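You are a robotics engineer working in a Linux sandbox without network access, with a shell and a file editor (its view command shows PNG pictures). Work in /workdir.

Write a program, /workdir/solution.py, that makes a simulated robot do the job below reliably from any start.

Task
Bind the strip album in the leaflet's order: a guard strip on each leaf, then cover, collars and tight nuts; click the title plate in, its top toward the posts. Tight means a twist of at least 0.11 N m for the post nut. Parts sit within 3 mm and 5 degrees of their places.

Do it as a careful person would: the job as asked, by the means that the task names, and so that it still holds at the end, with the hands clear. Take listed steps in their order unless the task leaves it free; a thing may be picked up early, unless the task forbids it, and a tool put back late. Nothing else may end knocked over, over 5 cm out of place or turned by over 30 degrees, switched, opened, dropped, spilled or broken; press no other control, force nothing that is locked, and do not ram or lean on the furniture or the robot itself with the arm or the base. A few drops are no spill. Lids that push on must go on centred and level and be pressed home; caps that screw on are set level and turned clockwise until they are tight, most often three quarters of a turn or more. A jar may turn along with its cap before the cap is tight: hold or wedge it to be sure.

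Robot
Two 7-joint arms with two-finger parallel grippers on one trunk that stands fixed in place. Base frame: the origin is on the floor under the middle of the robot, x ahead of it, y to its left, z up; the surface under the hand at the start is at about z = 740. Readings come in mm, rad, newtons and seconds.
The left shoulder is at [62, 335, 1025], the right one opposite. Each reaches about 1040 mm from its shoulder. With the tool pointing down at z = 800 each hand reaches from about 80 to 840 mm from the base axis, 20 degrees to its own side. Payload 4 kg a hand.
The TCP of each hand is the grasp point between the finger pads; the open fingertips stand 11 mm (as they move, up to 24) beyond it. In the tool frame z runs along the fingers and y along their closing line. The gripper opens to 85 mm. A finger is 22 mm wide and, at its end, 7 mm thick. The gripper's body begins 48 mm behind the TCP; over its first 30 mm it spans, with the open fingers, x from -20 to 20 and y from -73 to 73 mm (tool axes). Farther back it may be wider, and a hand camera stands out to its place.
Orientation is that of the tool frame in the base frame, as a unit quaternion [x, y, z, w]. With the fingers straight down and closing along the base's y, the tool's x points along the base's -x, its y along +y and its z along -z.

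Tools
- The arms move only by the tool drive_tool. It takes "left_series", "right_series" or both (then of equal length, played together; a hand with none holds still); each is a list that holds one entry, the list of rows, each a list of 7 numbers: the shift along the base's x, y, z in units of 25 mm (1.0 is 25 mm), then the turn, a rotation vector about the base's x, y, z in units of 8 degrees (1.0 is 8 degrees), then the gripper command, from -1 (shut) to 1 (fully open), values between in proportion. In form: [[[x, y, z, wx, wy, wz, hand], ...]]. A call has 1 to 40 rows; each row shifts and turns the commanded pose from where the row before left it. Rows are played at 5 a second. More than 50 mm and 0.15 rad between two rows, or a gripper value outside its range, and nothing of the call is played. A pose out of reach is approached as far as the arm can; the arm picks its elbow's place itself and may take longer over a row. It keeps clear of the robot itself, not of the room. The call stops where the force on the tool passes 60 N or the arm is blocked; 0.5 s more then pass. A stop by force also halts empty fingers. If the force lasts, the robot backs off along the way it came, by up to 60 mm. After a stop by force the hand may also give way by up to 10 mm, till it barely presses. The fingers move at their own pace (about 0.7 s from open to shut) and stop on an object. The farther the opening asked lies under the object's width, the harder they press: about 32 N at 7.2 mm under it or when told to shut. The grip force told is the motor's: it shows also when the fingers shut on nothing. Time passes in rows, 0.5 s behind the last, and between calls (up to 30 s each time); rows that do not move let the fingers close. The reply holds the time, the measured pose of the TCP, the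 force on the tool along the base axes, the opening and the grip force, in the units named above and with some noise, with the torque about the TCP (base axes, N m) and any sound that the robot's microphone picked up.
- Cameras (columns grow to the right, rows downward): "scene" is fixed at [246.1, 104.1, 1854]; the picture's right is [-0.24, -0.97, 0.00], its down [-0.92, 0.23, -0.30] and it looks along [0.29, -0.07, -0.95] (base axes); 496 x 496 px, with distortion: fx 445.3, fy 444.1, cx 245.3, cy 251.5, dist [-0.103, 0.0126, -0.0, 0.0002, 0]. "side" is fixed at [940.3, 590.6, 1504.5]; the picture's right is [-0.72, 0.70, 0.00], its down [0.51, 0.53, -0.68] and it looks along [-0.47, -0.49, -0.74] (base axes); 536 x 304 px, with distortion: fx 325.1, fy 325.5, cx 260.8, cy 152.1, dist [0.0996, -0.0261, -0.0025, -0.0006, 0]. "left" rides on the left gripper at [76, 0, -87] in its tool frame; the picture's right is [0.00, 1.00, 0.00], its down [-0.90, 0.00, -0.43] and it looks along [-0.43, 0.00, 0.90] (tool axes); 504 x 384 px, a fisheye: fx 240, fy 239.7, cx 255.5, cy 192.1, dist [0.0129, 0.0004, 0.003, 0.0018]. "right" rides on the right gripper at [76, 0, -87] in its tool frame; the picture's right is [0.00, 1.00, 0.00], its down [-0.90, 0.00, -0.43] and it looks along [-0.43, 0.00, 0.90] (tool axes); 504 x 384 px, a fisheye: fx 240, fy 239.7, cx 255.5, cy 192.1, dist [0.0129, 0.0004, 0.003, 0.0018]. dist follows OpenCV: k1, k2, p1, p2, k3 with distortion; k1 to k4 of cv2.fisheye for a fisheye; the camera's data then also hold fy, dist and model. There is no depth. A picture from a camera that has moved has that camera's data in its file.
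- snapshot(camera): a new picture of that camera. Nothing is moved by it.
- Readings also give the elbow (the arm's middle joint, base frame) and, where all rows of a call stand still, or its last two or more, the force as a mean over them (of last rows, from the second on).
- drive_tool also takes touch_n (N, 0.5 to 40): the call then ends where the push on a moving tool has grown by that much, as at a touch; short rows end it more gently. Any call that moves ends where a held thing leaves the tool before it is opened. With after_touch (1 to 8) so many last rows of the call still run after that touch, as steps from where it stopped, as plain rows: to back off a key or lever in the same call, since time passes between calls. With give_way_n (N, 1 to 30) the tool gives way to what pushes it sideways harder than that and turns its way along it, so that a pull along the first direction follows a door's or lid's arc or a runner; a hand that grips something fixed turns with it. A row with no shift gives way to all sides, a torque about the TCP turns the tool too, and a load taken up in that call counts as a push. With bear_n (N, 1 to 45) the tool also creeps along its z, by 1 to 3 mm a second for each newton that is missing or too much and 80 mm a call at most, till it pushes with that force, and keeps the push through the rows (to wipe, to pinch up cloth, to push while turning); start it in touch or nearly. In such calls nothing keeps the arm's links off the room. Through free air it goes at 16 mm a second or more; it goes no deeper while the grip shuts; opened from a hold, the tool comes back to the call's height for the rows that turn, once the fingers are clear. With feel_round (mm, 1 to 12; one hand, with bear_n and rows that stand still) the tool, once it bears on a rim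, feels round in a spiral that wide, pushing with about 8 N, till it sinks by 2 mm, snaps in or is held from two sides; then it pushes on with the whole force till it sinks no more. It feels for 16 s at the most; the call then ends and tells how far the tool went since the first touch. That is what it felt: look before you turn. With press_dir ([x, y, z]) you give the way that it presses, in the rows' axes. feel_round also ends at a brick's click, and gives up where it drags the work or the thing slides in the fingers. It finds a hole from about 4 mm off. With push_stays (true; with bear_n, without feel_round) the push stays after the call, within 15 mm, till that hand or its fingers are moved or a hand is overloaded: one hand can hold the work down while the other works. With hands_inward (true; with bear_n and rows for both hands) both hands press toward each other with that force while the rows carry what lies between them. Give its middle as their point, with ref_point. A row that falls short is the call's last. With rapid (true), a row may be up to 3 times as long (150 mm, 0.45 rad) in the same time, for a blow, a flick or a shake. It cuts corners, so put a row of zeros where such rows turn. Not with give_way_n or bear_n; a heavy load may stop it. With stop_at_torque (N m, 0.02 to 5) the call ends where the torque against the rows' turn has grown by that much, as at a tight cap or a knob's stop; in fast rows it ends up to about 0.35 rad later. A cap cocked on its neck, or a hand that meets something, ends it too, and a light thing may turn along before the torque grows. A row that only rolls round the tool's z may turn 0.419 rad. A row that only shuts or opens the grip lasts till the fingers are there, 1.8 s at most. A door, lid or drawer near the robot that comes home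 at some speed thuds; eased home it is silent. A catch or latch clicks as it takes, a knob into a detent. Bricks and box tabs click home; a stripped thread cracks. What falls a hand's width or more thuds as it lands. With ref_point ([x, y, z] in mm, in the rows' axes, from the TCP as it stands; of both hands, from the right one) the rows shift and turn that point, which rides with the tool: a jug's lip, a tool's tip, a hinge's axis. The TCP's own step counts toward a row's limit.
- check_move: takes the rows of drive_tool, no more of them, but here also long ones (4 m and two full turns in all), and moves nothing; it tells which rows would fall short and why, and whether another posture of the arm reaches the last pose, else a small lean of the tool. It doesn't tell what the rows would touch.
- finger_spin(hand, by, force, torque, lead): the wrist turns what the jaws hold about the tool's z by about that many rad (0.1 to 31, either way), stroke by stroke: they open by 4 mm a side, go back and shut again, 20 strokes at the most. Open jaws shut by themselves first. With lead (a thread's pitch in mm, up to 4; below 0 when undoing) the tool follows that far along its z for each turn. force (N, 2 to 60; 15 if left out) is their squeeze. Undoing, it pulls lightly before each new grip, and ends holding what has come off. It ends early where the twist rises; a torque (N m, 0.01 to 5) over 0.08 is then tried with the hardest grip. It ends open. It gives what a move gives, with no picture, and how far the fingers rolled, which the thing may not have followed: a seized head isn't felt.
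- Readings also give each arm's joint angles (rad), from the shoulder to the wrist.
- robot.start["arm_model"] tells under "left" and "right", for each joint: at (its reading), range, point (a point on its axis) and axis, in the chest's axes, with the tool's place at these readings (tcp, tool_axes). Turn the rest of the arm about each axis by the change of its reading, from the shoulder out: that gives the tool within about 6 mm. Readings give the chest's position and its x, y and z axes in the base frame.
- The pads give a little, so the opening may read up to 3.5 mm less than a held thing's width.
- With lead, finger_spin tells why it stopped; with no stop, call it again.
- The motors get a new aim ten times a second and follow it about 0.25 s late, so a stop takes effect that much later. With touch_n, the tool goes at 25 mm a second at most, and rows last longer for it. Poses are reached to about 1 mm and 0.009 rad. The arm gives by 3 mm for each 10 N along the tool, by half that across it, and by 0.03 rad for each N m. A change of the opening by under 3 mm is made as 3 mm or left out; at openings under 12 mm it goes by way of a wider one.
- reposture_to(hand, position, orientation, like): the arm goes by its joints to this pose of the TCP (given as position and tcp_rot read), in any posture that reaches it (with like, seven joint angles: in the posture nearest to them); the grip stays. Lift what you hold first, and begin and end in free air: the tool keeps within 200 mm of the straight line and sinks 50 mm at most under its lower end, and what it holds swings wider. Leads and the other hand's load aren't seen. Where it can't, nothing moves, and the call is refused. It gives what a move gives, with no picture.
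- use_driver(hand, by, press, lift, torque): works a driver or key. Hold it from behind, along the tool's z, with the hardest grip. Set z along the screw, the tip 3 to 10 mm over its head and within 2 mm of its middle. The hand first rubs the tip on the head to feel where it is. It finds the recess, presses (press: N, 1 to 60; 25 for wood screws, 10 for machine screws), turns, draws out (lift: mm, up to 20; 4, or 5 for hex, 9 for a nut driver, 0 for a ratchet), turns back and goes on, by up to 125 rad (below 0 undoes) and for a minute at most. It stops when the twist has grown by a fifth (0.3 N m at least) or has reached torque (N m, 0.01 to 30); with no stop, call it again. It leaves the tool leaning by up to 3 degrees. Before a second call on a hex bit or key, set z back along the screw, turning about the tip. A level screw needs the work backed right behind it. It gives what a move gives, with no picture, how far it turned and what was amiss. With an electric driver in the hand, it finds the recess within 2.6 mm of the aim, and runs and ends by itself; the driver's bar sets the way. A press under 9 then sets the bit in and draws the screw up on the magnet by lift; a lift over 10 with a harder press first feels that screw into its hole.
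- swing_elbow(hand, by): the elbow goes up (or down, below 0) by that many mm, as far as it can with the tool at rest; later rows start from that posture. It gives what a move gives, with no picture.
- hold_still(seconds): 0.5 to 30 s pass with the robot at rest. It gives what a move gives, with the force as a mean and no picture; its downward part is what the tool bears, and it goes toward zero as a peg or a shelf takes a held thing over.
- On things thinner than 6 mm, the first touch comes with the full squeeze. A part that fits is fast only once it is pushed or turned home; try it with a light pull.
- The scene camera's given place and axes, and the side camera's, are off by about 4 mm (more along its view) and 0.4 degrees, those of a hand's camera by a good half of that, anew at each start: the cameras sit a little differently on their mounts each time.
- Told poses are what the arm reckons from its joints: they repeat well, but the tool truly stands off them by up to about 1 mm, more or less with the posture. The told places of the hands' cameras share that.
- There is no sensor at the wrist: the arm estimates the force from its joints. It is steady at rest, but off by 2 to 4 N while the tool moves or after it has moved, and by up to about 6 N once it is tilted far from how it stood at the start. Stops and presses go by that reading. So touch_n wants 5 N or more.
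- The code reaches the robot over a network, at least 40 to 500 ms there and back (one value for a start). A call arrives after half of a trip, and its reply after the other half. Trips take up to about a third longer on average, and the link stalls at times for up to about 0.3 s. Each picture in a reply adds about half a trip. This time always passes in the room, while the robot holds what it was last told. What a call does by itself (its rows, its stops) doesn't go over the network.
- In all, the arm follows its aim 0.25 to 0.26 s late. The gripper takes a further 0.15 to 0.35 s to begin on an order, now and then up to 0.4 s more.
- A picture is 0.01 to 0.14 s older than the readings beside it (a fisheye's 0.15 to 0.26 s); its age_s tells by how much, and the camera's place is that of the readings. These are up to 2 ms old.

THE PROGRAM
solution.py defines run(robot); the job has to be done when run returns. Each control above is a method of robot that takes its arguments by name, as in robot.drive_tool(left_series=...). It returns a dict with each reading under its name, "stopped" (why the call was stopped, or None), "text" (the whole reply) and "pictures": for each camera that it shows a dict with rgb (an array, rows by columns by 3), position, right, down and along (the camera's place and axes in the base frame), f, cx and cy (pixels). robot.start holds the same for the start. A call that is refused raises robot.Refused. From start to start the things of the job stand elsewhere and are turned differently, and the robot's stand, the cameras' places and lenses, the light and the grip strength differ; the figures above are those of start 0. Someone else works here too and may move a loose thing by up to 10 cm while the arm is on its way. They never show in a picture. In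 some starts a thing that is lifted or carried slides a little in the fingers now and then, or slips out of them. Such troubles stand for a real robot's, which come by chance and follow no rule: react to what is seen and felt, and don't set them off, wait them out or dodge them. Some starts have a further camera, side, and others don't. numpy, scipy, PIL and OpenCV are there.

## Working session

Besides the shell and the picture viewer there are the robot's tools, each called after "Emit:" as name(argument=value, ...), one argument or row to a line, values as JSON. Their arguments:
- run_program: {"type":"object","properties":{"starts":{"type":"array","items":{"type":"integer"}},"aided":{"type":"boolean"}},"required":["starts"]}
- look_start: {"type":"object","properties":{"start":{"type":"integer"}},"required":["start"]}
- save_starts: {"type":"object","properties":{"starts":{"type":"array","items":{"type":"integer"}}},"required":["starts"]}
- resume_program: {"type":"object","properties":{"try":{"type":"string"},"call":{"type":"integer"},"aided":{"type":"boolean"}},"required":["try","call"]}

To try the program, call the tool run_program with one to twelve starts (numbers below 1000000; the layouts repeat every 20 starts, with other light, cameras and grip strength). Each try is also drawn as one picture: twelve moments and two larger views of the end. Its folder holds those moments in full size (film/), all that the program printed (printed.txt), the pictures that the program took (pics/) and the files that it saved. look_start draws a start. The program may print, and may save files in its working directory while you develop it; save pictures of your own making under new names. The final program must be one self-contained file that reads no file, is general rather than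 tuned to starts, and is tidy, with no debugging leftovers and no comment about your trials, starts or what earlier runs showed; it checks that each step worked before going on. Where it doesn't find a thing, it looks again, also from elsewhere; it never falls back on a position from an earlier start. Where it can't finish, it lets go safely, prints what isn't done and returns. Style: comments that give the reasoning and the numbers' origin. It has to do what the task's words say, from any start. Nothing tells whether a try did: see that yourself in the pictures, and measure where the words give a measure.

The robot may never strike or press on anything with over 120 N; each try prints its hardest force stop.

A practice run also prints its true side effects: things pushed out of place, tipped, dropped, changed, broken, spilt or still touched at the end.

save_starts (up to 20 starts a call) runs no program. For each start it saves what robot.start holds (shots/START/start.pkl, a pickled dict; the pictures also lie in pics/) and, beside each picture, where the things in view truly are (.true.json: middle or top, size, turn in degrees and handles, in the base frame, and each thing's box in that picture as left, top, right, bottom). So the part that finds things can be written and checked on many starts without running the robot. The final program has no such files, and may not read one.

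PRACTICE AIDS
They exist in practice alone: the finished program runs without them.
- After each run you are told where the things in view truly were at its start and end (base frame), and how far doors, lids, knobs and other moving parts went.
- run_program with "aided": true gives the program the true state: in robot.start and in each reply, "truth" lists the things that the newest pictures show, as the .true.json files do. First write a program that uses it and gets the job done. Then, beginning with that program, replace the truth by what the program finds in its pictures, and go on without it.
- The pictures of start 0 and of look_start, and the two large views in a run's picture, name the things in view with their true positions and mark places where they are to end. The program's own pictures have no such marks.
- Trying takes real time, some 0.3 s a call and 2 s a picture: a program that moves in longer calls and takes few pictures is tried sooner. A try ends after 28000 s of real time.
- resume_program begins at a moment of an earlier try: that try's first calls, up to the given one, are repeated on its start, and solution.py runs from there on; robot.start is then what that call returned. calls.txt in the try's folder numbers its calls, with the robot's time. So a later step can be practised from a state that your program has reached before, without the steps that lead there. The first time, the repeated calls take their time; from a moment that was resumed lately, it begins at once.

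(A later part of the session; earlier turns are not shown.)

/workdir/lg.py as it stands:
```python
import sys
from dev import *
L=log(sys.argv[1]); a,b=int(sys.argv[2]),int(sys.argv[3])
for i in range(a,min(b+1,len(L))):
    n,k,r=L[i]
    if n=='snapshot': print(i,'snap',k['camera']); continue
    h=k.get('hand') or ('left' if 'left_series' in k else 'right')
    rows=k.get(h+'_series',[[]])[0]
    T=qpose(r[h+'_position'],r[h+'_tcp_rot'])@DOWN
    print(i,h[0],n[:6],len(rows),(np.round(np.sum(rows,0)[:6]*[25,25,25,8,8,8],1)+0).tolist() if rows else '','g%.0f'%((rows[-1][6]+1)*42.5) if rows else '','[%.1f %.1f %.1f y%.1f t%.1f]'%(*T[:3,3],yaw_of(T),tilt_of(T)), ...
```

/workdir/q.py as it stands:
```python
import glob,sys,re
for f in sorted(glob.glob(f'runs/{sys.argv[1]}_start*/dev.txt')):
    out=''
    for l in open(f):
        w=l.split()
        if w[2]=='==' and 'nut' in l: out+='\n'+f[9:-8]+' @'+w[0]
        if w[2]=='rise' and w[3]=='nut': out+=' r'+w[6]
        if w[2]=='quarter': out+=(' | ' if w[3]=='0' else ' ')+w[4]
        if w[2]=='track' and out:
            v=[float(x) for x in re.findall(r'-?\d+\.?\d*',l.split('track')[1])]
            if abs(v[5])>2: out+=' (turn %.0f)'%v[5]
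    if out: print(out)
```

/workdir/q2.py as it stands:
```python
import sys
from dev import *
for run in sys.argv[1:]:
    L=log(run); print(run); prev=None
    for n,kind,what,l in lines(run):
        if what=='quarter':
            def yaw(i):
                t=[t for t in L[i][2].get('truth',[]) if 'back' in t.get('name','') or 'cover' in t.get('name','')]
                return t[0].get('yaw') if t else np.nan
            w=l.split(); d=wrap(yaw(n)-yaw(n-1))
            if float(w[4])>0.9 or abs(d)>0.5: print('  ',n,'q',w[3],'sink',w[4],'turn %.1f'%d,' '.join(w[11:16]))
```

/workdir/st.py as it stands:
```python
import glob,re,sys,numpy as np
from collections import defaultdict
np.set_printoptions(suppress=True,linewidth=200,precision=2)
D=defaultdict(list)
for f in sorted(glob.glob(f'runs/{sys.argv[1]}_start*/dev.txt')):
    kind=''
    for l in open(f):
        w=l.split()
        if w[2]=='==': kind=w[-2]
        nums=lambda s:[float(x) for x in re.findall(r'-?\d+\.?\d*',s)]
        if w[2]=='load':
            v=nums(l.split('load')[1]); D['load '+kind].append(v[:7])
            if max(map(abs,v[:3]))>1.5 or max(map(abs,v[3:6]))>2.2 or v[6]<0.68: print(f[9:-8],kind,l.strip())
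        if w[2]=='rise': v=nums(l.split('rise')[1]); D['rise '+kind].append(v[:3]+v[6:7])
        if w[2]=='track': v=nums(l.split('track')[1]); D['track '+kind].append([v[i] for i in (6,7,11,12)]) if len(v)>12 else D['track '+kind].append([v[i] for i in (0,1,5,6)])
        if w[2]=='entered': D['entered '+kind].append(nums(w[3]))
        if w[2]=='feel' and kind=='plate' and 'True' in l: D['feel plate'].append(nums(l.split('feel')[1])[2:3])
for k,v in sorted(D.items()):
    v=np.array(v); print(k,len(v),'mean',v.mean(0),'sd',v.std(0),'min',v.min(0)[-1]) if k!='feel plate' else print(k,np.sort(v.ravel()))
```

Emit:
run_program(
  starts=[172,4,10,18,14,17,116,6,122,123,129,133],
  aided=true,
)

```text
start 172: the program ran to its end; ended at 1295 s after 578 calls; force stops 0; side effects: none; picture: runs/023_start172/film.png
truly, at the start (base frame, mm): album back board middle [697.0, -25.0, 773.0], turned -72.0 degrees; yellow album leaf middle [690.0, -203.0, 753.0], turned -86.0 degrees; guard strip middle [554.0, 379.0, 752.0], turned -104.0 degrees; blue album leaf middle [543.0, 165.0, 753.0], turned -90.0 degrees; guard strip middle [598.0, 368.0, 752.0], turned -104.0 degrees; red album leaf middle [603.0, -209.0, 753.0], turned -86.0 degrees; guard strip middle [641.0, 357.0, 752.0], turned -104.0 degrees; green album leaf middle [717.0, 165.0, 753.0], turned -90.0 degrees; guard strip middle [685.0, 346.0, 752.0], turned -104.0 degrees; orange album leaf middle [516.0, -214.0, 753.0], turned -86.0 degrees; guard strip middle [729.0, 335.0, 752.0], turned -104.0 degrees; purple album leaf middle [630.0, 165.0, 753.0], turned -90.0 degrees; guard strip middle [772.0, 325.0, 752.0], turned -104.0 degrees; album cover middle [788.0, -379.0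, 753.0], turned -81.0 degrees; post collar middle [783.0, 164.0, 743.0], turned -177.0 degrees; post collar middle [467.0, 61.0, 743.0], turned -139.0 degrees
truly, at the end (base frame, mm): album back board middle [673.0, -13.0, 773.0], turned -85.0 degrees; yellow album leaf middle [673.0, -13.0, 751.0], turned -85.0 degrees; guard strip middle [693.0, -11.0, 758.0], turned 95.0 degrees; blue album leaf middle [674.0, -13.0, 757.0], turned -85.0 degrees; guard strip middle [693.0, -11.0, 752.0], turned 95.0 degrees; red album leaf middle [673.0, -13.0, 763.0], turned -85.0 degrees; guard strip middle [693.0, -11.0, 764.0], turned 95.0 degrees; green album leaf middle [673.0, -13.0, 769.0], turned -85.0 degrees; guard strip middle [693.0, -11.0, 776.0], turned 95.0 degrees; orange album leaf middle [673.0, -13.0, 775.0], turned -85.0 degrees; guard strip middle [693.0, -11.0, 782.0], turned 95.0 degrees; purple album leaf middle [673.0, -13.0, 781.0], turned -85.0 degrees; guard strip middle [693.0, -11.0, 770.0], turned 95.0 degrees; album cover middle [673.0, -13.0, 788.0], turned -85.0 degrees; post collar middle [697.0, -61.0, 794.0], turned 158.0 degrees; post collar middle [689.0, 39.0, 794.0], turned -100.0 degrees
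Once more: the nut is not in the fingers.
DONE

start 4: the program ran to its end; ended at 1174 s after 539 calls; force stops 0; side effects: none; picture: runs/023_start4/film.png
truly, at the start (base frame, mm): album back board middle [534.0, 25.0, 773.0], turned -105.0 degrees; yellow album leaf middle [513.0, -155.0, 753.0], turned -98.0 degrees; guard strip middle [370.0, 399.0, 752.0], turned -90.0 degrees; blue album leaf middle [393.0, 205.0, 753.0], turned -87.0 degrees; guard strip middle [415.0, 399.0, 752.0], turned -90.0 degrees; red album leaf middle [427.0, -142.0, 753.0], turned -98.0 degrees; guard strip middle [460.0, 399.0, 752.0], turned -90.0 degrees; green album leaf middle [567.0, 214.0, 753.0], turned -87.0 degrees; guard strip middle [505.0, 399.0, 752.0], turned -90.0 degrees; orange album leaf middle [341.0, -129.0, 753.0], turned -98.0 degrees; guard strip middle [550.0, 399.0, 752.0], turned -90.0 degrees; purple album leaf middle [480.0, 209.0, 753.0], turned -87.0 degrees; guard strip middle [595.0, 400.0, 752.0], turned -90.0 degrees; album cover middle [642.0, -377.0, 753.0], turned -114.0 degrees; post collar middle [624.0, 33.0, 743.0], turned 175.0 degrees; post collar middle [374.0, 47.0, 743.0], turned 146.0 degrees
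truly, at the end (base frame, mm): album back board middle [533.0, 23.0, 773.0], turned -107.0 degrees; yellow album leaf middle [534.0, 22.0, 751.0], turned -107.0 degrees; guard strip middle [552.0, 17.0, 770.0], turned -107.0 degrees; blue album leaf middle [534.0, 23.0, 757.0], turned -107.0 degrees; guard strip middle [552.0, 17.0, 752.0], turned -107.0 degrees; red album leaf middle [533.0, 23.0, 763.0], turned -107.0 degrees; guard strip middle [552.0, 17.0, 758.0], turned -107.0 degrees; green album leaf middle [533.0, 22.0, 769.0], turned -107.0 degrees; guard strip middle [553.0, 17.0, 782.0], turned -106.0 degrees; orange album leaf middle [533.0, 22.0, 775.0], turned -106.0 degrees; guard strip middle [552.0, 17.0, 764.0], turned -107.0 degrees; purple album leaf middle [533.0, 23.0, 781.0], turned -106.0 degrees; guard strip middle [552.0, 17.0, 776.0], turned -106.0 degrees; album cover middle [534.0, 23.0, 788.0], turned -107.0 degrees; post collar middle [538.0, -31.0, 794.0], turned 163.0 degrees; post collar middle [567.0, 65.0, 794.0], turned -165.0 degrees
DONE

start 10: the program ran to its end; ended at 1090 s after 549 calls; force stops 0; side effects: none; picture: runs/023_start10/film.png
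truly, at the start (base frame, mm): album back board middle [455.0, 30.0, 773.0], turned -90.0 degrees; yellow album leaf middle [506.0, -139.0, 753.0], turned -81.0 degrees; guard strip middle [251.0, 414.0, 752.0], turned -89.0 degrees; blue album leaf middle [290.0, 225.0, 753.0], turned -99.0 degrees; guard strip middle [296.0, 414.0, 752.0], turned -89.0 degrees; red album leaf middle [420.0, -152.0, 753.0], turned -81.0 degrees; guard strip middle [341.0, 415.0, 752.0], turned -89.0 degrees; green album leaf middle [462.0, 197.0, 753.0], turned -99.0 degrees; guard strip middle [386.0, 416.0, 752.0], turned -89.0 degrees; orange album leaf middle [334.0, -165.0, 753.0], turned -81.0 degrees; guard strip middle [431.0, 417.0, 752.0], turned -89.0 degrees; purple album leaf middle [376.0, 211.0, 753.0], turned -99.0 degrees; guard strip middle [476.0, 418.0, 752.0], turned -89.0 degrees; album cover middle [470.0, -349.0, 753.0], turned -107.0 degrees; post collar middle [307.0, -12.0, 743.0], turned -109.0 degrees; post collar middle [263.0, -175.0, 743.0], turned 111.0 degrees
truly, at the end (base frame, mm): album back board middle [455.0, 28.0, 773.0], turned -95.0 degrees; yellow album leaf middle [456.0, 29.0, 751.0], turned -95.0 degrees; guard strip middle [475.0, 27.0, 782.0], turned -95.0 degrees; blue album leaf middle [456.0, 29.0, 757.0], turned -95.0 degrees; guard strip middle [476.0, 27.0, 752.0], turned -95.0 degrees; red album leaf middle [456.0, 29.0, 763.0], turned -95.0 degrees; guard strip middle [476.0, 27.0, 776.0], turned -95.0 degrees; green album leaf middle [456.0, 29.0, 769.0], turned -95.0 degrees; guard strip middle [475.0, 27.0, 764.0], turned -95.0 degrees; orange album leaf middle [455.0, 29.0, 775.0], turned -95.0 degrees; guard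 strip middle [476.0, 27.0, 758.0], turned -95.0 degrees; purple album leaf middle [456.0, 29.0, 781.0], turned -95.0 degrees; guard strip middle [475.0, 27.0, 770.0], turned -95.0 degrees; album cover middle [456.0, 29.0, 788.0], turned -95.0 degrees; post collar middle [471.0, -22.0, 794.0], turned -161.0 degrees; post collar middle [479.0, 77.0, 794.0], turned 65.0 degrees
DONE

start 18: the program ran to its end; ended at 1295 s after 616 calls; force stops 0; side effects: none; picture: runs/023_start18/film.png
truly, at the start (base frame, mm): album back board middle [410.0, -41.0, 773.0], turned -170.0 degrees; yellow album leaf middle [597.0, -263.0, 753.0], turned -96.0 degrees; guard strip middle [456.0, 262.0, 752.0], turned -81.0 degrees; blue album leaf middle [370.0, 104.0, 753.0], turned -93.0 degrees; guard strip middle [500.0, 270.0, 752.0], turned -81.0 degrees; red album leaf middle [511.0, -254.0, 753.0], turned -96.0 degrees; guard strip middle [545.0, 277.0, 752.0], turned -81.0 degrees; green album leaf middle [544.0, 94.0, 753.0], turned -93.0 degrees; guard strip middle [589.0, 284.0, 752.0], turned -81.0 degrees; orange album leaf middle [424.0, -245.0, 753.0], turned -96.0 degrees; guard strip middle [633.0, 291.0, 752.0], turned -81.0 degrees; purple album leaf middle [457.0, 99.0, 753.0], turned -93.0 degrees; guard strip middle [678.0, 299.0, 752.0], turned -81.0 degrees; album cover middle [482.0, -425.0, 753.0], turned -65.0 degrees; post collar middle [405.0, -124.0, 743.0], turned 20.0 degrees; post collar middle [298.0, 32.0, 743.0], turned -132.0 degrees
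truly, at the end (base frame, mm): album back board middle [411.0, -53.0, 773.0], turned 175.0 degrees; yellow album leaf middle [411.0, -53.0, 751.0], turned 174.0 degrees; guard strip middle [409.0, -72.0, 758.0], turned 175.0 degrees; blue album leaf middle [410.0, -53.0, 757.0], turned 175.0 degrees; guard strip middle [409.0, -73.0, 752.0], turned 174.0 degrees; red album leaf middle [410.0, -53.0, 763.0], turned 175.0 degrees; guard strip middle [409.0, -72.0, 764.0], turned 175.0 degrees; green album leaf middle [410.0, -53.0, 769.0], turned 175.0 degrees; guard strip middle [409.0, -73.0, 776.0], turned 175.0 degrees; orange album leaf middle [411.0, -53.0, 775.0], turned 175.0 degrees; guard strip middle [409.0, -72.0, 770.0], turned 175.0 degrees; purple album leaf middle [411.0, -53.0, 781.0], turned 175.0 degrees; guard strip middle [410.0, -73.0, 782.0], turned 175.0 degrees; album cover middle [411.0, -53.0, 788.0], turned 175.0 degrees; post collar middle [459.0, -77.0, 794.0], turned 50.0 degrees; post collar middle [360.0, -68.0, 794.0], turned 179.0 degrees
Once more: the red leaf is not in the fingers.
Once more: the orange leaf caught on a post.
DONE

start 14: the program ran to its end; ended at 1191 s after 552 calls; force stops 0; side effects: none; picture: runs/023_start14/film.png
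truly, at the start (base frame, mm): album back board middle [526.0, 11.0, 773.0], turned -152.0 degrees; yellow album leaf middle [567.0, -155.0, 753.0], turned -90.0 degrees; guard strip middle [424.0, 415.0, 752.0], turned -92.0 degrees; blue album leaf middle [398.0, 214.0, 753.0], turned -87.0 degrees; guard strip middle [469.0, 413.0, 752.0], turned -92.0 degrees; red album leaf middle [480.0, -155.0, 753.0], turned -90.0 degrees; guard strip middle [514.0, 411.0, 752.0], turned -92.0 degrees; green album leaf middle [572.0, 222.0, 753.0], turned -87.0 degrees; guard strip middle [559.0, 409.0, 752.0], turned -92.0 degrees; orange album leaf middle [393.0, -155.0, 753.0], turned -90.0 degrees; guard strip middle [604.0, 407.0, 752.0], turned -92.0 degrees; purple album leaf middle [485.0, 218.0, 753.0], turned -87.0 degrees; guard strip middle [649.0, 405.0, 752.0], turned -92.0 degrees; album cover middle [487.0, -375.0, 753.0], turned -115.0 degrees; post collar middle [605.0, -267.0, 743.0], turned -36.0 degrees; post collar middle [401.0, 42.0, 743.0], turned 10.0 degrees
truly, at the end (base frame, mm): album back board middle [523.0, 7.0, 773.0], turned -153.0 degrees; yellow album leaf middle [523.0, 7.0, 751.0], turned -153.0 degrees; guard strip middle [532.0, -10.0, 752.0], turned 27.0 degrees; blue album leaf middle [523.0, 7.0, 757.0], turned -153.0 degrees; guard strip middle [531.0, -10.0, 770.0], turned 27.0 degrees; red album leaf middle [523.0, 7.0, 763.0], turned -153.0 degrees; guard strip middle [532.0, -10.0, 764.0], turned 27.0 degrees; green album leaf middle [522.0, 7.0, 769.0], turned -153.0 degrees; guard strip middle [532.0, -10.0, 758.0], turned 27.0 degrees; orange album leaf middle [522.0, 8.0, 775.0], turned -153.0 degrees; guard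 strip middle [531.0, -10.0, 776.0], turned 27.0 degrees; purple album leaf middle [522.0, 7.0, 781.0], turned -153.0 degrees; guard strip middle [532.0, -11.0, 782.0], turned 27.0 degrees; album cover middle [522.0, 7.0, 788.0], turned -153.0 degrees; post collar middle [576.0, 12.0, 794.0], turned 79.0 degrees; post collar middle [488.0, -33.0, 794.0], turned -29.0 degrees
Once more: the yellow leaf is not in the fingers.
DONE

start 17: the program ran to its end; ended at 1167 s after 550 calls; force stops 0; side effects: none; picture: runs/023_start17/film.png
truly, at the start (base frame, mm): album back board middle [594.0, -69.0, 773.0], turned -97.0 degrees; yellow album leaf middle [611.0, -262.0, 753.0], turned -82.0 degrees; guard strip middle [515.0, 319.0, 752.0], turned -95.0 degrees; blue album leaf middle [495.0, 130.0, 753.0], turned -90.0 degrees; guard strip middle [560.0, 315.0, 752.0], turned -95.0 degrees; red album leaf middle [525.0, -274.0, 753.0], turned -82.0 degrees; guard strip middle [605.0, 311.0, 752.0], turned -95.0 degrees; green album leaf middle [669.0, 129.0, 753.0], turned -90.0 degrees; guard strip middle [649.0, 308.0, 752.0], turned -95.0 degrees; orange album leaf middle [439.0, -286.0, 753.0], turned -82.0 degrees; guard strip middle [694.0, 304.0, 752.0], turned -95.0 degrees; purple album leaf middle [582.0, 130.0, 753.0], turned -90.0 degrees; guard strip middle [739.0, 300.0, 752.0], turned -95.0 degrees; album cover middle [664.0, -443.0, 753.0], turned -72.0 degrees; post collar middle [454.0, -74.0, 743.0], turned 50.0 degrees; post collar middle [688.0, -312.0, 743.0], turned 58.0 degrees
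truly, at the end (base frame, mm): album back board middle [593.0, -69.0, 773.0], turned -100.0 degrees; yellow album leaf middle [593.0, -69.0, 751.0], turned -100.0 degrees; guard strip middle [612.0, -72.0, 752.0], turned 80.0 degrees; blue album leaf middle [592.0, -69.0, 757.0], turned -100.0 degrees; guard strip middle [612.0, -72.0, 758.0], turned 80.0 degrees; red album leaf middle [592.0, -69.0, 763.0], turned -100.0 degrees; guard strip middle [612.0, -72.0, 764.0], turned 80.0 degrees; green album leaf middle [592.0, -69.0, 769.0], turned -100.0 degrees; guard strip middle [612.0, -72.0, 770.0], turned 80.0 degrees; orange album leaf middle [593.0, -69.0, 775.0], turned -100.0 degrees; guard strip middle [612.0, -72.0, 782.0], turned 81.0 degrees; purple album leaf middle [593.0, -69.0, 781.0], turned -99.0 degrees; guard strip middle [612.0, -72.0, 776.0], turned 80.0 degrees; album cover middle [593.0, -69.0, 788.0], turned -99.0 degrees; post collar middle [604.0, -121.0, 794.0], turned 24.0 degrees; post collar middle [621.0, -23.0, 794.0], turned 47.0 degrees
Once more: the nut is not in the fingers.
DONE

start 116: the program ran to its end; ended at 1164 s after 564 calls; force stops 0; side effects: none; picture: runs/023_start116/film.png
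truly, at the start (base frame, mm): album back board middle [578.0, -69.0, 773.0], turned -97.0 degrees; yellow album leaf middle [675.0, -266.0, 753.0], turned -99.0 degrees; guard strip middle [437.0, 287.0, 752.0], turned -87.0 degrees; blue album leaf middle [464.0, 100.0, 753.0], turned -90.0 degrees; guard strip middle [481.0, 289.0, 752.0], turned -87.0 degrees; red album leaf middle [589.0, -253.0, 753.0], turned -99.0 degrees; guard strip middle [526.0, 291.0, 752.0], turned -87.0 degrees; green album leaf middle [638.0, 99.0, 753.0], turned -90.0 degrees; guard strip middle [571.0, 294.0, 752.0], turned -87.0 degrees; orange album leaf middle [503.0, -240.0, 753.0], turned -99.0 degrees; guard strip middle [616.0, 296.0, 752.0], turned -87.0 degrees; purple album leaf middle [551.0, 100.0, 753.0], turned -90.0 degrees; guard strip middle [661.0, 298.0, 752.0], turned -87.0 degrees; album cover middle [614.0, -459.0, 753.0], turned -102.0 degrees; post collar middle [504.0, -110.0, 743.0], turned 1.0 degrees; post collar middle [420.0, -163.0, 743.0], turned -19.0 degrees
truly, at the end (base frame, mm): album back board middle [576.0, -60.0, 773.0], turned -99.0 degrees; yellow album leaf middle [577.0, -61.0, 751.0], turned -99.0 degrees; guard strip middle [596.0, -64.0, 776.0], turned -99.0 degrees; blue album leaf middle [576.0, -60.0, 757.0], turned -99.0 degrees; guard strip middle [596.0, -64.0, 770.0], turned -99.0 degrees; red album leaf middle [576.0, -60.0, 763.0], turned -99.0 degrees; guard strip middle [596.0, -64.0, 758.0], turned -99.0 degrees; green album leaf middle [576.0, -60.0, 769.0], turned -99.0 degrees; guard strip middle [596.0, -64.0, 752.0], turned -99.0 degrees; orange album leaf middle [576.0, -61.0, 775.0], turned -100.0 degrees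; guard strip middle [596.0, -63.0, 764.0], turned -99.0 degrees; purple album leaf middle [577.0, -61.0, 781.0], turned -99.0 degrees; guard strip middle [596.0, -64.0, 782.0], turned -99.0 degrees; album cover middle [577.0, -61.0, 788.0], turned -99.0 degrees; post collar middle [605.0, -14.0, 794.0], turned -19.0 degrees; post collar middle [588.0, -113.0, 794.0], turned -57.0 degrees
Once more: the nut is not in the fingers.
Once more: the nut is not in the fingers.
DONE

start 6: the program ran to its end; ended at 246 s after 115 calls; force stops 0; side effects: none; picture: runs/023_start6/film.png
truly, at the start (base frame, mm): album back board middle [603.0, 26.0, 773.0], turned 77.0 degrees; yellow album leaf middle [645.0, -158.0, 753.0], turned -89.0 degrees; guard strip middle [509.0, 420.0, 752.0], turned -100.0 degrees; blue album leaf middle [501.0, 201.0, 753.0], turned -91.0 degrees; guard strip middle [553.0, 412.0, 752.0], turned -100.0 degrees; red album leaf middle [558.0, -159.0, 753.0], turned -89.0 degrees; guard strip middle [597.0, 404.0, 752.0], turned -100.0 degrees; green album leaf middle [675.0, 198.0, 753.0], turned -91.0 degrees; guard strip middle [642.0, 397.0, 752.0], turned -100.0 degrees; orange album leaf middle [471.0, -161.0, 753.0], turned -89.0 degrees; guard strip middle [686.0, 389.0, 752.0], turned -100.0 degrees; purple album leaf middle [588.0, 200.0, 753.0], turned -91.0 degrees; guard strip middle [730.0, 381.0, 752.0], turned -100.0 degrees; album cover middle [743.0, -349.0, 753.0], turned -117.0 degrees; post collar middle [585.0, -261.0, 743.0], turned -155.0 degrees; post collar middle [435.0, 202.0, 743.0], turned -135.0 degrees
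truly, at the end (base frame, mm): album back board middle [593.0, 12.0, 773.0], turned 83.0 degrees; yellow album leaf middle [576.0, -66.0, 750.0], turned -7.0 degrees; guard strip middle [509.0, 420.0, 752.0], turned -100.0 degrees; blue album leaf middle [501.0, 201.0, 753.0], turned -91.0 degrees; guard strip middle [553.0, 412.0, 752.0], turned -100.0 degrees; red album leaf middle [550.0, -166.0, 753.0], turned -97.0 degrees; guard strip middle [597.0, 404.0, 752.0], turned -100.0 degrees; green album leaf middle [675.0, 198.0, 753.0], turned -91.0 degrees; guard strip middle [642.0, 397.0, 752.0], turned -100.0 degrees; orange album leaf middle [471.0, -161.0, 753.0], turned -89.0 degrees; guard strip middle [686.0, 389.0, 752.0], turned -100.0 degrees; purple album leaf middle [588.0, 200.0, 753.0], turned -91.0 degrees; guard strip middle [730.0, 381.0, 752.0], turned -100.0 degrees; album cover middle [743.0, -349.0, 753.0], turned -117.0 degrees; post collar middle [585.0, -261.0, 743.0], turned -155.0 degrees; post collar middle [435.0, 202.0, 743.0], turned -135.0 degrees
Once more: the yellow leaf is not in the fingers.
Once more: something is in the way of the yellow leaf.
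Once more: something is in the way of the yellow leaf.
Once more: something is in the way of the yellow leaf.
Once more: something is in the way of the yellow leaf.
Once more: something is in the way of the yellow leaf.
Once more: something is in the way of the yellow leaf.
Once more: something is in the way of the yellow leaf.
Once more: something is in the way of the yellow leaf.
Once more: something is in the way of the yellow leaf.
Once more: something is in the way of the yellow leaf.
Stopped: the yellow leaf is not in the fingers. Not done: yellow leaf, guard strip, blue leaf, guard strip, red leaf, guard strip, green leaf, guard strip, orange leaf, guard strip, purple leaf, guard strip, cover, title plate, collar, collar, nut, nut.

start 122: the program ran to its end; ended at 1157 s after 549 calls; force stops 0; side effects: none; picture: runs/023_start122/film.png
truly, at the start (base frame, mm): album back board middle [576.0, -25.0, 773.0], turned 178.0 degrees; yellow album leaf middle [593.0, -153.0, 753.0], turned -89.0 degrees; guard strip middle [410.0, 420.0, 752.0], turned -87.0 degrees; blue album leaf middle [483.0, 124.0, 753.0], turned -91.0 degrees; guard strip middle [455.0, 422.0, 752.0], turned -87.0 degrees; red album leaf middle [506.0, -155.0, 753.0], turned -89.0 degrees; guard strip middle [500.0, 425.0, 752.0], turned -87.0 degrees; green album leaf middle [657.0, 122.0, 753.0], turned -91.0 degrees; guard strip middle [545.0, 427.0, 752.0], turned -87.0 degrees; orange album leaf middle [419.0, -156.0, 753.0], turned -89.0 degrees; guard strip middle [590.0, 429.0, 752.0], turned -87.0 degrees; purple album leaf middle [570.0, 123.0, 753.0], turned -91.0 degrees; guard strip middle [634.0, 431.0, 752.0], turned -87.0 degrees;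 album cover middle [563.0, -373.0, 753.0], turned -78.0 degrees; post collar middle [449.0, 284.0, 743.0], turned 10.0 degrees; post collar middle [470.0, 5.0, 743.0], turned 28.0 degrees
truly, at the end (base frame, mm): album back board middle [576.0, -26.0, 773.0], turned 176.0 degrees; yellow album leaf middle [576.0, -26.0, 751.0], turned 176.0 degrees; guard strip middle [574.0, -45.0, 764.0], turned 176.0 degrees; blue album leaf middle [575.0, -26.0, 757.0], turned 176.0 degrees; guard strip middle [575.0, -45.0, 782.0], turned 176.0 degrees; red album leaf middle [575.0, -25.0, 763.0], turned 176.0 degrees; guard strip middle [574.0, -46.0, 758.0], turned 176.0 degrees; green album leaf middle [576.0, -25.0, 769.0], turned 176.0 degrees; guard strip middle [574.0, -45.0, 770.0], turned 176.0 degrees; orange album leaf middle [576.0, -26.0, 775.0], turned 176.0 degrees; guard strip middle [574.0, -46.0, 776.0], turned 176.0 degrees; purple album leaf middle [576.0, -25.0, 781.0], turned 176.0 degrees; guard strip middle [574.0, -45.0, 752.0], turned 176.0 degrees; album cover middle [575.0, -25.0, 788.0], turned 176.0 degrees; post collar middle [525.0, -42.0, 794.0], turned -87.0 degrees; title plate middle [576.0, -17.0, 792.0], turned 176.0 degrees
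DONE

start 123: the program ran to its end; ended at 1263 s after 574 calls; force stops 0; side effects: none; picture: runs/023_start123/film.png
truly, at the start (base frame, mm): album back board middle [475.0, -8.0, 773.0], turned -88.0 degrees; yellow album leaf middle [520.0, -202.0, 753.0], turned -93.0 degrees; guard strip middle [276.0, 359.0, 752.0], turned -96.0 degrees; blue album leaf middle [342.0, 158.0, 753.0], turned -86.0 degrees; guard strip middle [321.0, 355.0, 752.0], turned -96.0 degrees; red album leaf middle [433.0, -198.0, 753.0], turned -93.0 degrees; guard strip middle [366.0, 351.0, 752.0], turned -96.0 degrees; green album leaf middle [516.0, 171.0, 753.0], turned -86.0 degrees; guard strip middle [411.0, 346.0, 752.0], turned -96.0 degrees; orange album leaf middle [346.0, -194.0, 753.0], turned -93.0 degrees; guard strip middle [456.0, 342.0, 752.0], turned -96.0 degrees; purple album leaf middle [429.0, 165.0, 753.0], turned -86.0 degrees; guard strip middle [500.0, 338.0, 752.0], turned -96.0 degrees; album cover middle [613.0, -330.0, 753.0], turned -90.0 degrees; post collar middle [286.0, -179.0, 743.0], turned -173.0 degrees; post collar middle [263.0, -303.0, 743.0], turned -43.0 degrees
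truly, at the end (base frame, mm): album back board middle [466.0, -7.0, 773.0], turned -112.0 degrees; yellow album leaf middle [466.0, -6.0, 751.0], turned -112.0 degrees; guard strip middle [484.0, -14.0, 782.0], turned 68.0 degrees; blue album leaf middle [466.0, -6.0, 757.0], turned -112.0 degrees; guard strip middle [484.0, -14.0, 752.0], turned 68.0 degrees; red album leaf middle [465.0, -6.0, 763.0], turned -112.0 degrees; guard strip middle [484.0, -14.0, 764.0], turned 68.0 degrees; green album leaf middle [465.0, -6.0, 769.0], turned -112.0 degrees; guard strip middle [484.0, -14.0, 770.0], turned 68.0 degrees; orange album leaf middle [465.0, -6.0, 775.0], turned -112.0 degrees; guard strip middle [484.0, -13.0, 776.0], turned 68.0 degrees; purple album leaf middle [465.0, -7.0, 781.0], turned -112.0 degrees; guard strip middle [484.0, -13.0, 758.0], turned 68.0 degrees; album cover middle [466.0, -6.0, 788.0], turned -112.0 degrees; post collar middle [465.0, -60.0, 794.0], turned -175.0 degrees; post collar middle [502.0, 32.0, 794.0], turned -80.0 degrees
DONE

start 129: the program ran to its end; ended at 1084 s after 543 calls; force stops 0; side effects: none; picture: runs/023_start129/film.png
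truly, at the start (base frame, mm): album back board middle [466.0, 61.0, 773.0], turned -94.0 degrees; yellow album leaf middle [566.0, -108.0, 753.0], turned -86.0 degrees; guard strip middle [323.0, 468.0, 752.0], turned -90.0 degrees; blue album leaf middle [417.0, 263.0, 753.0], turned -93.0 degrees; guard strip middle [368.0, 468.0, 752.0], turned -90.0 degrees; red album leaf middle [479.0, -114.0, 753.0], turned -86.0 degrees; guard strip middle [413.0, 468.0, 752.0], turned -90.0 degrees; green album leaf middle [591.0, 255.0, 753.0], turned -93.0 degrees; guard strip middle [458.0, 469.0, 752.0], turned -90.0 degrees; orange album leaf middle [393.0, -120.0, 753.0], turned -86.0 degrees; guard strip middle [503.0, 469.0, 752.0], turned -90.0 degrees; purple album leaf middle [504.0, 259.0, 753.0], turned -93.0 degrees; guard strip middle [548.0, 469.0, 752.0], turned -90.0 degrees; album cover middle [546.0, -299.0, 753.0], turned -104.0 degrees; post collar middle [325.0, 153.0, 743.0], turned 120.0 degrees; post collar middle [355.0, 34.0, 743.0], turned 171.0 degrees
truly, at the end (base frame, mm): album back board middle [468.0, 60.0, 773.0], turned -102.0 degrees; yellow album leaf middle [468.0, 60.0, 751.0], turned -102.0 degrees; guard strip middle [488.0, 56.0, 776.0], turned -102.0 degrees; blue album leaf middle [468.0, 60.0, 757.0], turned -102.0 degrees; guard strip middle [488.0, 56.0, 782.0], turned -102.0 degrees; red album leaf middle [468.0, 60.0, 763.0], turned -102.0 degrees; guard strip middle [488.0, 56.0, 770.0], turned -102.0 degrees; green album leaf middle [468.0, 60.0, 769.0], turned -102.0 degrees; guard strip middle [488.0, 56.0, 764.0], turned -102.0 degrees; orange album leaf middle [468.0, 60.0, 775.0], turned -102.0 degrees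; guard strip middle [488.0, 56.0, 758.0], turned -102.0 degrees; purple album leaf middle [468.0, 60.0, 781.0], turned -102.0 degrees; guard strip middle [488.0, 56.0, 752.0], turned -102.0 degrees; album cover middle [469.0, 60.0, 788.0], turned -102.0 degrees; post collar middle [498.0, 104.0, 794.0], turned -73.0 degrees; title plate middle [460.0, 62.0, 792.0], turned -103.0 degrees
DONE

start 133: the program ran to its end; ended at 1184 s after 555 calls; force stops 0; side effects: none; picture: runs/023_start133/film.png
truly, at the start (base frame, mm): album back board middle [589.0, 38.0, 773.0], turned -83.0 degrees; yellow album leaf middle [672.0, -163.0, 753.0], turned -93.0 degrees; guard strip middle [421.0, 377.0, 752.0], turned -90.0 degrees; blue album leaf middle [460.0, 198.0, 753.0], turned -85.0 degrees; guard strip middle [466.0, 376.0, 752.0], turned -90.0 degrees; red album leaf middle [585.0, -159.0, 753.0], turned -93.0 degrees; guard strip middle [511.0, 376.0, 752.0], turned -90.0 degrees; green album leaf middle [634.0, 213.0, 753.0], turned -85.0 degrees; guard strip middle [556.0, 376.0, 752.0], turned -90.0 degrees; orange album leaf middle [498.0, -155.0, 753.0], turned -93.0 degrees; guard strip middle [601.0, 376.0, 752.0], turned -90.0 degrees; purple album leaf middle [547.0, 205.0, 753.0], turned -85.0 degrees; guard strip middle [646.0, 376.0, 752.0], turned -90.0 degrees; album cover middle [711.0, -356.0, 753.0], turned -93.0 degrees; post collar middle [409.0, -3.0, 743.0], turned -115.0 degrees; post collar middle [428.0, -293.0, 743.0], turned -72.0 degrees
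truly, at the end (base frame, mm): album back board middle [589.0, 38.0, 773.0], turned -86.0 degrees; yellow album leaf middle [589.0, 39.0, 751.0], turned -86.0 degrees; guard strip middle [608.0, 39.0, 782.0], turned -86.0 degrees; blue album leaf middle [589.0, 38.0, 757.0], turned -85.0 degrees; guard strip middle [608.0, 40.0, 770.0], turned -86.0 degrees; red album leaf middle [589.0, 38.0, 763.0], turned -85.0 degrees; guard strip middle [608.0, 39.0, 764.0], turned -86.0 degrees; green album leaf middle [589.0, 38.0, 769.0], turned -86.0 degrees; guard strip middle [609.0, 40.0, 752.0], turned -86.0 degrees; orange album leaf middle [589.0, 38.0, 775.0], turned -86.0 degrees; guard strip middle [608.0, 39.0, 758.0], turned -86.0 degrees; purple album leaf middle [588.0, 38.0, 781.0], turned -86.0 degrees; guard strip middle [608.0, 40.0, 776.0], turned -86.0 degrees; album cover middle [589.0, 38.0, 788.0], turned -85.0 degrees; post collar middle [612.0, -10.0, 794.0], turned -163.0 degrees; post collar middle [604.0, 89.0, 794.0], turned -68.0 degrees
DONE
```

```bash
cd /workdir; python st.py 023; python q.py 023; python q2.py $(ls runs | grep 023) | grep -E "start|turn -?[0-9]*[2-9]\.|turn -?[0-9][0-9]"; grep -H TROUBLE runs/023*/dev.txt
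```

```text
start10 leaf 173 346s   load [0.5 0.3 -4.0 -2.6 0.2 -0.1] 0.87 56.2
start10 leaf 259 490s   load [0.1 0.2 -6.6 -3.0 0.3 0.1] 0.99 56.2
start116 cover 306 598s   load [-0.6 0.3 -6.0 0.2 0.3 -0.1] 0.93 58.0
start122 leaf 48 141s   load [-0.4 0.1 -1.0 -2.4 -0.2 0.1] 0.89 55.9
start122 strip 244 494s   load [-0.5 -0.0 -2.1 -0.0 -0.0 0.5] 0.92 14.7
start133 strip 236 488s   load [0.4 0.1 -3.2 0.0 -0.5 -0.3] 0.93 14.7
start133 cover 298 599s   load [-0.2 0.2 -4.0 -0.4 -0.5 0.4] 0.87 57.9
start133 nut 491 1001s   load [0.0 0.0 -2.8 0.0 -0.0 0.0] 0.92 20.4
start14 leaf 179 375s   load [-0.4 -0.2 -1.1 -2.8 0.3 -0.2] 0.94 56.1
start17 strip 196 412s   load [0.3 0.2 -1.6 0.0 -0.2 -0.2] 0.96 14.7
start172 leaf 145 339s   load [-0.3 0.2 -3.5 -2.8 0.5 -0.1] 0.95 55.9
start172 leaf 273 580s   load [0.3 0.3 -2.8 -1.7 -0.1 -0.2] 0.98 55.9
start172 nut 441 900s   load [0.9 0.1 -0.0 0.0 0.0 0.0] 0.67 20.3
start18 leaf 256 537s   load [0.0 0.0 0.4 -0.0 -2.8 -0.0] 0.97 56.0
start4 strip 64 177s   load [-0.3 0.3 -1.7 0.0 0.0 0.0] 0.91 14.9
start4 strip 149 337s   load [-1.2 0.3 -1.7 -0.1 0.3 0.0] 0.94 14.9
start4 strip 235 491s   load [-0.2 0.3 -2.3 -0.0 -0.2 0.1] 0.93 14.9
entered collar 22 mean [60.08] sd [0.34] min 59.1
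entered cover 11 mean [60.07] sd [0.7] min 59.0
entered leaf 67 mean [60.17] sd [0.75] min 59.4
entered strip 69 mean [60.64] sd [1.08] min 59.6
feel plate [10.2 10.3 10.3 10.3 10.4 10.4 10.5 10.5 10.5 10.6 10.8 28.8 29.4 29.4 29.5 29.6 29.6 29.7 29.8 30.  30.3 30.4]
load collar 66 mean [-0.06  0.01  0.    0.    0.    0.    0.89] sd [0.16 0.08 0.   0.   0.   0.   0.06] min 0.74
load cover 33 mean [-0.09  0.02 -0.34  0.01 -0.05  0.03  0.9 ] sd [0.35 0.09 1.29 0.43 0.27 0.1  0.04] min 0.83
load leaf 201 mean [-0.04  0.07 -0.   -0.45 -0.01 -0.01  0.94] sd [0.32 0.15 0.73 0.6  0.29 0.23 0.03] min 0.84
load nut 44 mean [ 0.06  0.05 -0.06  0.    0.    0.    0.98] sd [0.5  0.06 0.42 0.   0.   0.   0.06] min 0.67
load plate 22 mean [-0.02 -0.01  0.    0.    0.    0.    0.95] sd [0.49 0.1  0.   0.   0.   0.   0.04] min 0.88
load strip 201 mean [ 0.02  0.01  0.01  0.01  0.   -0.02  0.95] sd [0.24 0.11 0.51 0.11 0.22 0.17 0.03] min 0.82
rise collar 22 mean [ 0.   -0.05 -0.04  0.84] sd [0.   0.24 0.37 0.05] min 0.73
rise nut 48 mean [-0.03  0.07  2.64  0.78] sd [0.07 0.26 2.17 0.13] min 0.45
rise plate 11 mean [-0.01  0.04  0.92  0.9 ] sd [0.12 0.16 0.27 0.06] min 0.78
track  1 mean [0.   0.   0.   0.88] sd [0. 0. 0. 0.] min 0.88
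track collar 44 mean [ 0.12 -0.32  0.09  0.88] sd [0.33 0.44 0.2  0.06] min 0.74
track cover 22 mean [ 0.01 -0.06  0.1   0.85] sd [0.48 0.26 0.25 0.11] min 0.54
track leaf 133 mean [ 0.05 -0.16 -0.    0.88] sd [0.37 0.3  0.21 0.08] min 0.52
track nut 71 mean [ 0.06 -0.23 -0.08  0.91] sd [0.28 0.51 0.3  0.1 ] min 0.33
track plate 33 mean [ 0.05 -0.03  0.08  0.81] sd [0.35 0.45 0.23 0.09] min 0.61
track strip 132 mean [ 0.08 -0.27  0.04  0.91] sd [0.38 0.35 0.22 0.06] min 0.66

start10 @406 r3.2 | 1.4 0.2 0.2 0.4 | 0.8 0.3 0.4 0.5 | 4.7 r-0.1
start10 @477 r4.2 | 1.4 0.1 0.2 0.2 | 0.1 0.3 0.5 1.0 | 5.1 r-0.5

start116 @400
start116 @408 r3.6 | 0.3 -0.1 0.1 0.1 | 0.1 0.2 0.3 2.4 | 3.7 r2.3
start116 @479
start116 @490 r3.8 | 0.1 0.2 0.4 0.3 | 0.2 0.2 0.3 1.5 | 3.7 r-0.6

start122 @402 r4.5 | 0.0 0.4 0.3 0.0 | 0.3 0.3 0.2 1.0 | 3.8 r0.4
start122 @477 r4.3 | 0.2 0.3 0.2 0.1 | 0.2 0.0 0.3 1.4 | 3.4 r0.2

start123 @415 r7.0 | 1.7 | 0.8 0.4 0.2 0.3 | 0.5 0.3 1.6 | 4.1 (turn -16) r0.0
start123 @492 r4.4 | 2.9 | 1.4 0.4 0.2 0.1 | 0.9 0.4 0.4 1.9 | 4.1 (turn -7) r1.6

start129 @399 r4.3 | 0.2 0.2 0.2 0.0 | 0.3 0.4 0.2 0.8 | 3.6 (turn -2) r-0.4
start129 @469 (turn -3) r4.4 | 0.1 0.3 0.2 0.3 | 0.0 0.4 0.0 1.9 | 2.7 (turn -3) r-0.0

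start133 @409 r6.6 | 0.6 0.3 0.1 0.4 | 0.2 0.2 0.4 2.1 | 4.3 r0.1
start133 @482 r5.9 | 0.0 0.2 0.2 0.5 | 0.2 0.0 0.3 1.0 | 4.1 r0.6

start14 @396 r4.6 | 1.0 0.1 0.4 0.2 | 0.3 0.0 0.4 1.2 | 4.1 r0.9
start14 @467 r4.5 | 0.4 0.2 0.3 0.3 | 0.2 0.3 0.2 2.0 | 5.0 r2.7 r5.1 r1.0

start17 @399 r4.1 | 0.5 0.1 0.3 0.2 | 0.3 0.2 0.3 0.8 | 3.8 (turn -2) r0.2
start17 @469
start17 @477 r4.2 | 0.3 0.2 0.2 0.2 | 0.2 0.2 0.0 0.9 | 3.0 r0.9

start172 @421
start172 @430 (turn -3) r5.7 | -0.1 0.2 0.6 0.3 | 0.5 0.1 0.4 0.3 | 1.5 3.2 (turn -8) r1.0
start172 @502 r5.2 | 0.3 0.1 0.2 0.2 | 0.2 0.1 0.2 1.3 | 3.6 r0.5

start18 @449 r2.1 | 1.5 0.6 0.5 0.3 | 0.5 0.5 0.4 2.2 | 4.5 r0.5
start18 @532 r4.4 | 3.0 | 2.7 | 0.8 0.4 0.5 0.4 | 0.2 2.1 | 3.8 (turn -15) r-0.2

start4 @392 r5.5 | 0.8 0.2 0.2 0.5 | 0.6 0.2 0.3 0.8 | 4.0 r0.9
start4 @462 r3.9 r3.8 r3.4 | 0.9 0.5 0.7 0.2 | 0.8 0.4 0.3 1.5 | 5.1 r2.0
023_start10
023_start116
023_start122
023_start123
   487 q 0 sink 4.1 turn -15.0 [-2.2, 1.6, 6.8] 0.16 34.9
   567 q 0 sink 4.1 turn -5.0 [-1.3, -0.2, 4.6] 0.16 35.2
023_start129
   536 q 0 sink 2.7 turn -2.0 [0.6, -3.6, 5.2] 0.23 44.0
023_start133
023_start14
023_start17
023_start172
   497 q 1 sink 3.2 turn -7.0 [-0.5, 2.6, 3.6] 0.42 35.0
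023_start18
   609 q 0 sink 3.8 turn -12.0 [-0.7, -0.1, 5.4] 0.07 27.0
023_start4
023_start6
runs/023_start116/dev.txt:408 764s TROUBLE the nut is not in the fingers
runs/023_start116/dev.txt:490 971s TROUBLE the nut is not in the fingers
runs/023_start14/dev.txt:40 120s TROUBLE the yellow leaf is not in the fingers
runs/023_start17/dev.txt:477 968s TROUBLE the nut is not in the fingers
runs/023_start172/dev.txt:430 876s TROUBLE the nut is not in the fingers
runs/023_start18/dev.txt:136 315s TROUBLE the red leaf is not in the fingers
runs/023_start18/dev.txt:256 537s TROUBLE the orange leaf caught on a post
runs/023_start6/dev.txt:43 127s TROUBLE the yellow leaf is not in the fingers
runs/023_start6/dev.txt:50 138s TROUBLE something is in the way of the yellow leaf
runs/023_start6/dev.txt:56 148s TROUBLE something is in the way of the yellow leaf
runs/023_start6/dev.txt:63 158s TROUBLE something is in the way of the yellow leaf
runs/023_start6/dev.txt:69 168s TROUBLE something is in the way of the yellow leaf
runs/023_start6/dev.txt:75 178s TROUBLE something is in the way of the yellow leaf
runs/023_start6/dev.txt:81 188s TROUBLE something is in the way of the yellow leaf
runs/023_start6/dev.txt:87 197s TROUBLE something is in the way of the yellow leaf
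runs/023_start6/dev.txt:93 207s TROUBLE something is in the way of the yellow leaf
runs/023_start6/dev.txt:99 217s TROUBLE something is in the way of the yellow leaf
runs/023_start6/dev.txt:105 226s TROUBLE something is in the way of the yellow leaf
```

```bash
cd /workdir && for e in 116:408 116:490 14:40 17:477 172:430 18:136 6:43; do s=${e%:*}; n=${e#*:}; echo "--- $s"; python lg.py 023_start$s $((n-2)) $n | cut -c1-260; awk -v a=$((n-6)) -v b=$((n+22)) '$1>=a && $1<=b' runs/023_start$s/dev.txt | grep -E "agree|grip|TROUBLE|around" | cut -c1-150; done
```

```text
--- 116
406 r drive_ 7 [0.0, 0.2, -22.6, -0.1, 0.0, -0.1] g31 [490.2 -49.2 764.0 y-150.2 t0.2] [0.8, 0.9, 0.2] -0.16 gap 31.6 0.1    
407 r drive_ 2 [0.0, 0.0, 0.0, 0.0, 0.0, 0.0] g13 [490.2 -49.1 764.2 y-150.2 t0.2] [0.8, 1.0, 0.1] -0.14 gap 20.7 39.5    
408 r drive_ 12 [68.0, -59.6, 77.1, 0.0, 0.0, -37.4] g13 [503.6 -61.1 840.4 y-157.7 t0.1] [1.3, 1.9, -0.3] -0.2 gap 12.3 0.0 stopped in row 6 (right hand): the held thing left the tool; the commanded pose is now the measured one   
404 756s   agree [490.3 -48.9 740.0 y-0.0 t0.0] 0.9
407 762s   grip right nut 20.7 [-0.1 0.0 -24.2 0.0 0.0 0.0]
408 764s TROUBLE the nut is not in the fingers
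413 769s   agree [501.2 -67.3 740.0 y-157.7 t0.0] 0.6
416 774s   grip right nut 20.7 [-0.2 0.0 -25.0 0.0 0.0 0.0]
--- 116
488 l drive_ 7 [0.2, -0.1, -22.7, 0.0, 0.0, 0.0] g31 [737.3 227.9 764.7 y164.9 t0.1] [0.3, 0.1, -0.8] 0.15 gap 31.1 0.0    
489 l drive_ 2 [0.0, 0.0, 0.0, 0.0, 0.0, 0.0] g13 [737.3 227.9 765.0 y164.9 t0.1] [0.1, 0.0, -1.0] 0.15 gap 20.7 39.6    
490 l drive_ 17 [-163.7, -238.2, 77.9, 0.0, 0.0, 5.7] g13 [723.1 228.3 841.0 y164.9 t0.2] [-0.1, -0.3, 0.4] -0.18 gap 12.9 0.1 stopped in row 4 (left hand): the held thing left the tool; the commanded pose is now the measured one   
486 964s   agree [737.6 227.6 740.0 y-0.0 t0.0] 0.4
489 970s   grip left nut 20.7 [-0.3 0.0 -25.0 0.0 0.0 0.0]
490 971s TROUBLE the nut is not in the fingers
495 976s   agree [740.2 237.3 740.0 y164.9 t0.0] 0.3
498 982s   grip left nut 20.7 [-0.0 0.0 -25.3 0.0 0.0 0.0]
--- 14
38 r drive_ 8 [-0.1, 0.0, -26.5, 0.0, -0.1, 0.1] g77 [572.5 -154.8 761.5 y-90.0 t0.2] [-0.5, 0.7, 0.9] -0.2 gap 77.1 0.2    
39 r drive_ 2 [0.0, 0.0, 0.0, 0.0, 0.0, 0.0] g48 [573.0 -154.8 762.1 y-89.5 t0.2] [-0.1, 0.7, 1.0] -0.05 gap 56.1 26.4    
40 r drive_ 15 [2.5, 73.8, 67.8, 0.0, 0.0, -62.3] g48 [573.3 -136.1 836.0 y-105.5 t0.2] [0.5, 0.0, 1.6] -0.08 gap 46.8 0.0 stopped in row 7 (right hand): the held thing left the tool; the commanded pose is now the measured one   
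36 112s   agree [567.1 -155.0 750.2 y-89.8 t0.0] 0.2
39 118s   grip right yellow leaf 56.1 [0.2 0.0 -12.0 0.0 0.0 0.0]
40 120s TROUBLE the yellow leaf is not in the fingers
46 127s   agree [573.0 -153.2 750.0 y-94.9 t0.0] 0.3
49 133s   grip right yellow leaf 56.1 [-0.2 0.0 -11.6 0.0 0.0 0.0]
--- 17
475 r drive_ 7 [0.0, 0.0, -22.7, 0.0, 0.0, 0.0] g31 [689.1 -52.5 764.3 y-150.1 t0.1] [0.2, -0.3, 0.5] 0.06 gap 31.5 0.1    
476 r drive_ 2 [0.0, 0.0, 0.0, 0.0, 0.0, 0.0] g13 [689.2 -52.5 764.4 y-150.1 t0.1] [0.0, -0.2, 0.7] 0.07 gap 20.3 40.9    
477 r drive_ 12 [-96.6, 34.8, 77.3, 0.0, 0.0, -39.2] g13 [664.8 -44.6 840.8 y-160.3 t0.4] [0.3, 0.3, 0.6] -0.15 gap 12.9 0.1 stopped in row 6 (right hand): the held thing left the tool; the commanded pose is now the measured one   
473 961s   agree [688.8 -53.0 740.0 y-0.0 t0.0] 0.4
476 967s   grip right nut 20.3 [0.6 0.0 -24.4 0.0 0.0 0.0]
477 968s TROUBLE the nut is not in the fingers
482 974s   agree [677.7 -30.5 740.0 y-160.3 t0.0] 0.7
485 980s   grip right nut 20.3 [0.1 0.0 -24.8 0.0 0.0 0.0]
--- 172
428 l drive_ 7 [0.1, 0.0, -22.6, 0.0, 0.0, 0.0] g31 [551.9 59.5 764.8 y150.1 t0.2] [-0.5, 0.0, 1.5] 0.2 gap 30.7 0.1    
429 l drive_ 2 [0.0, 0.0, 0.0, 0.0, 0.0, 0.0] g13 [552.3 59.8 765.0 y149.7 t0.3] [-0.4, 0.3, 0.4] 0.07 gap 20.8 34.0    
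430 l drive_ 13 [87.6, -29.9, 77.9, 0.0, 0.0, 46.9] g13 [553.9 59.2 840.3 y150.6 t0.3] [-1.2, 0.0, 0.7] -0.03 gap 13.3 0.1 stopped in row 5 (left hand): the held thing left the tool; the commanded pose is now the measured one   
426 868s   agree [552.2 59.8 740.0 y-0.0 t0.0] 0.4
429 874s   grip left nut 20.8 [0.1 0.0 -25.0 0.0 0.0 0.0]
430 876s TROUBLE the nut is not in the fingers
435 882s   agree [529.3 30.6 740.0 y150.6 t0.0] 0.4
439 896s   grip right nut 20.3 [-0.1 0.0 -24.8 0.0 0.0 0.0]
--- 18
134 r drive_ 8 [-0.3, -0.2, -26.7, 0.0, 0.0, 0.0] g66 [511.9 -253.8 761.9 y-95.4 t0.1] [1.0, 2.3, 1.2] -0.03 gap 66.4 0.0    
135 r drive_ 2 [0.0, 0.0, 0.0, 0.0, 0.0, 0.0] g48 [512.1 -253.7 762.3 y-95.3 t0.1] [2.2, 0.1, 3.5] 0.0 gap 56.0 25.7    
136 r drive_ 17 [-84.6, 110.2, 67.8, 0.0, 0.0, -75.0] g48 [458.7 -185.3 835.3 y-142.1 t0.2] [1.5, 1.5, -0.3] 0.08 gap 48.7 0.1 stopped in row 11 (right hand): the held thing left the tool; the commanded pose is now the measured one   
132 307s   agree [511.0 -254.1 750.3 y-95.4 t0.0] 0.2
135 312s   grip right red leaf 56.0 [0.5 0.0 -12.0 0.0 0.0 0.0]
136 315s TROUBLE the red leaf is not in the fingers
149 337s   agree [483.7 -210.3 751.8 y-131.8 t8.2] 0.7
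153 343s   grip right red leaf 56.0 [0.7 0.0 -16.7 -0.2 -8.7 0.1]
--- 6
41 r drive_ 8 [0.2, 0.1, -26.7, 0.0, 0.1, 0.1] g77 [650.4 -158.0 761.6 y90.6 t0.2] [0.7, 0.6, 1.4] -0.02 gap 77.2 0.2    
42 r drive_ 2 [0.0, 0.0, 0.0, 0.0, 0.0, 0.0] g48 [650.4 -157.9 762.2 y90.6 t0.3] [0.6, 0.3, 1.2] -0.03 gap 56.0 24.0    
43 r drive_ 28 [-149.2, 207.1, 68.1, 0.0, 0.0, 166.2] g48 [566.3 -40.6 836.3 y-176.3 t0.2] [1.0, 0.7, -0.3] 0.06 gap 46.8 0.1 stopped in row 16 (right hand): the held thing left the tool; the commanded pose is now the measured one   
39 118s   agree [645.0 -157.7 750.0 y-89.2 t0.0] 0.3
42 124s   grip right yellow leaf 56.0 [0.3 0.0 -12.1 -0.0 -0.0 -180.0]
43 127s TROUBLE the yellow leaf is not in the fingers
48 133s   agree [579.3 -52.0 746.7 y-9.7 t12.0] 0.8
50 138s TROUBLE something is in the way of the yellow leaf
54 142s   agree [577.9 -53.2 746.4 y-10.3 t12.1] 0.3
56 148s TROUBLE something is in the way of the yellow leaf
61 153s   agree [577.5 -55.2 745.9 y-11.3 t14.1] 0.2
63 158s TROUBLE something is in the way of the yellow leaf
```

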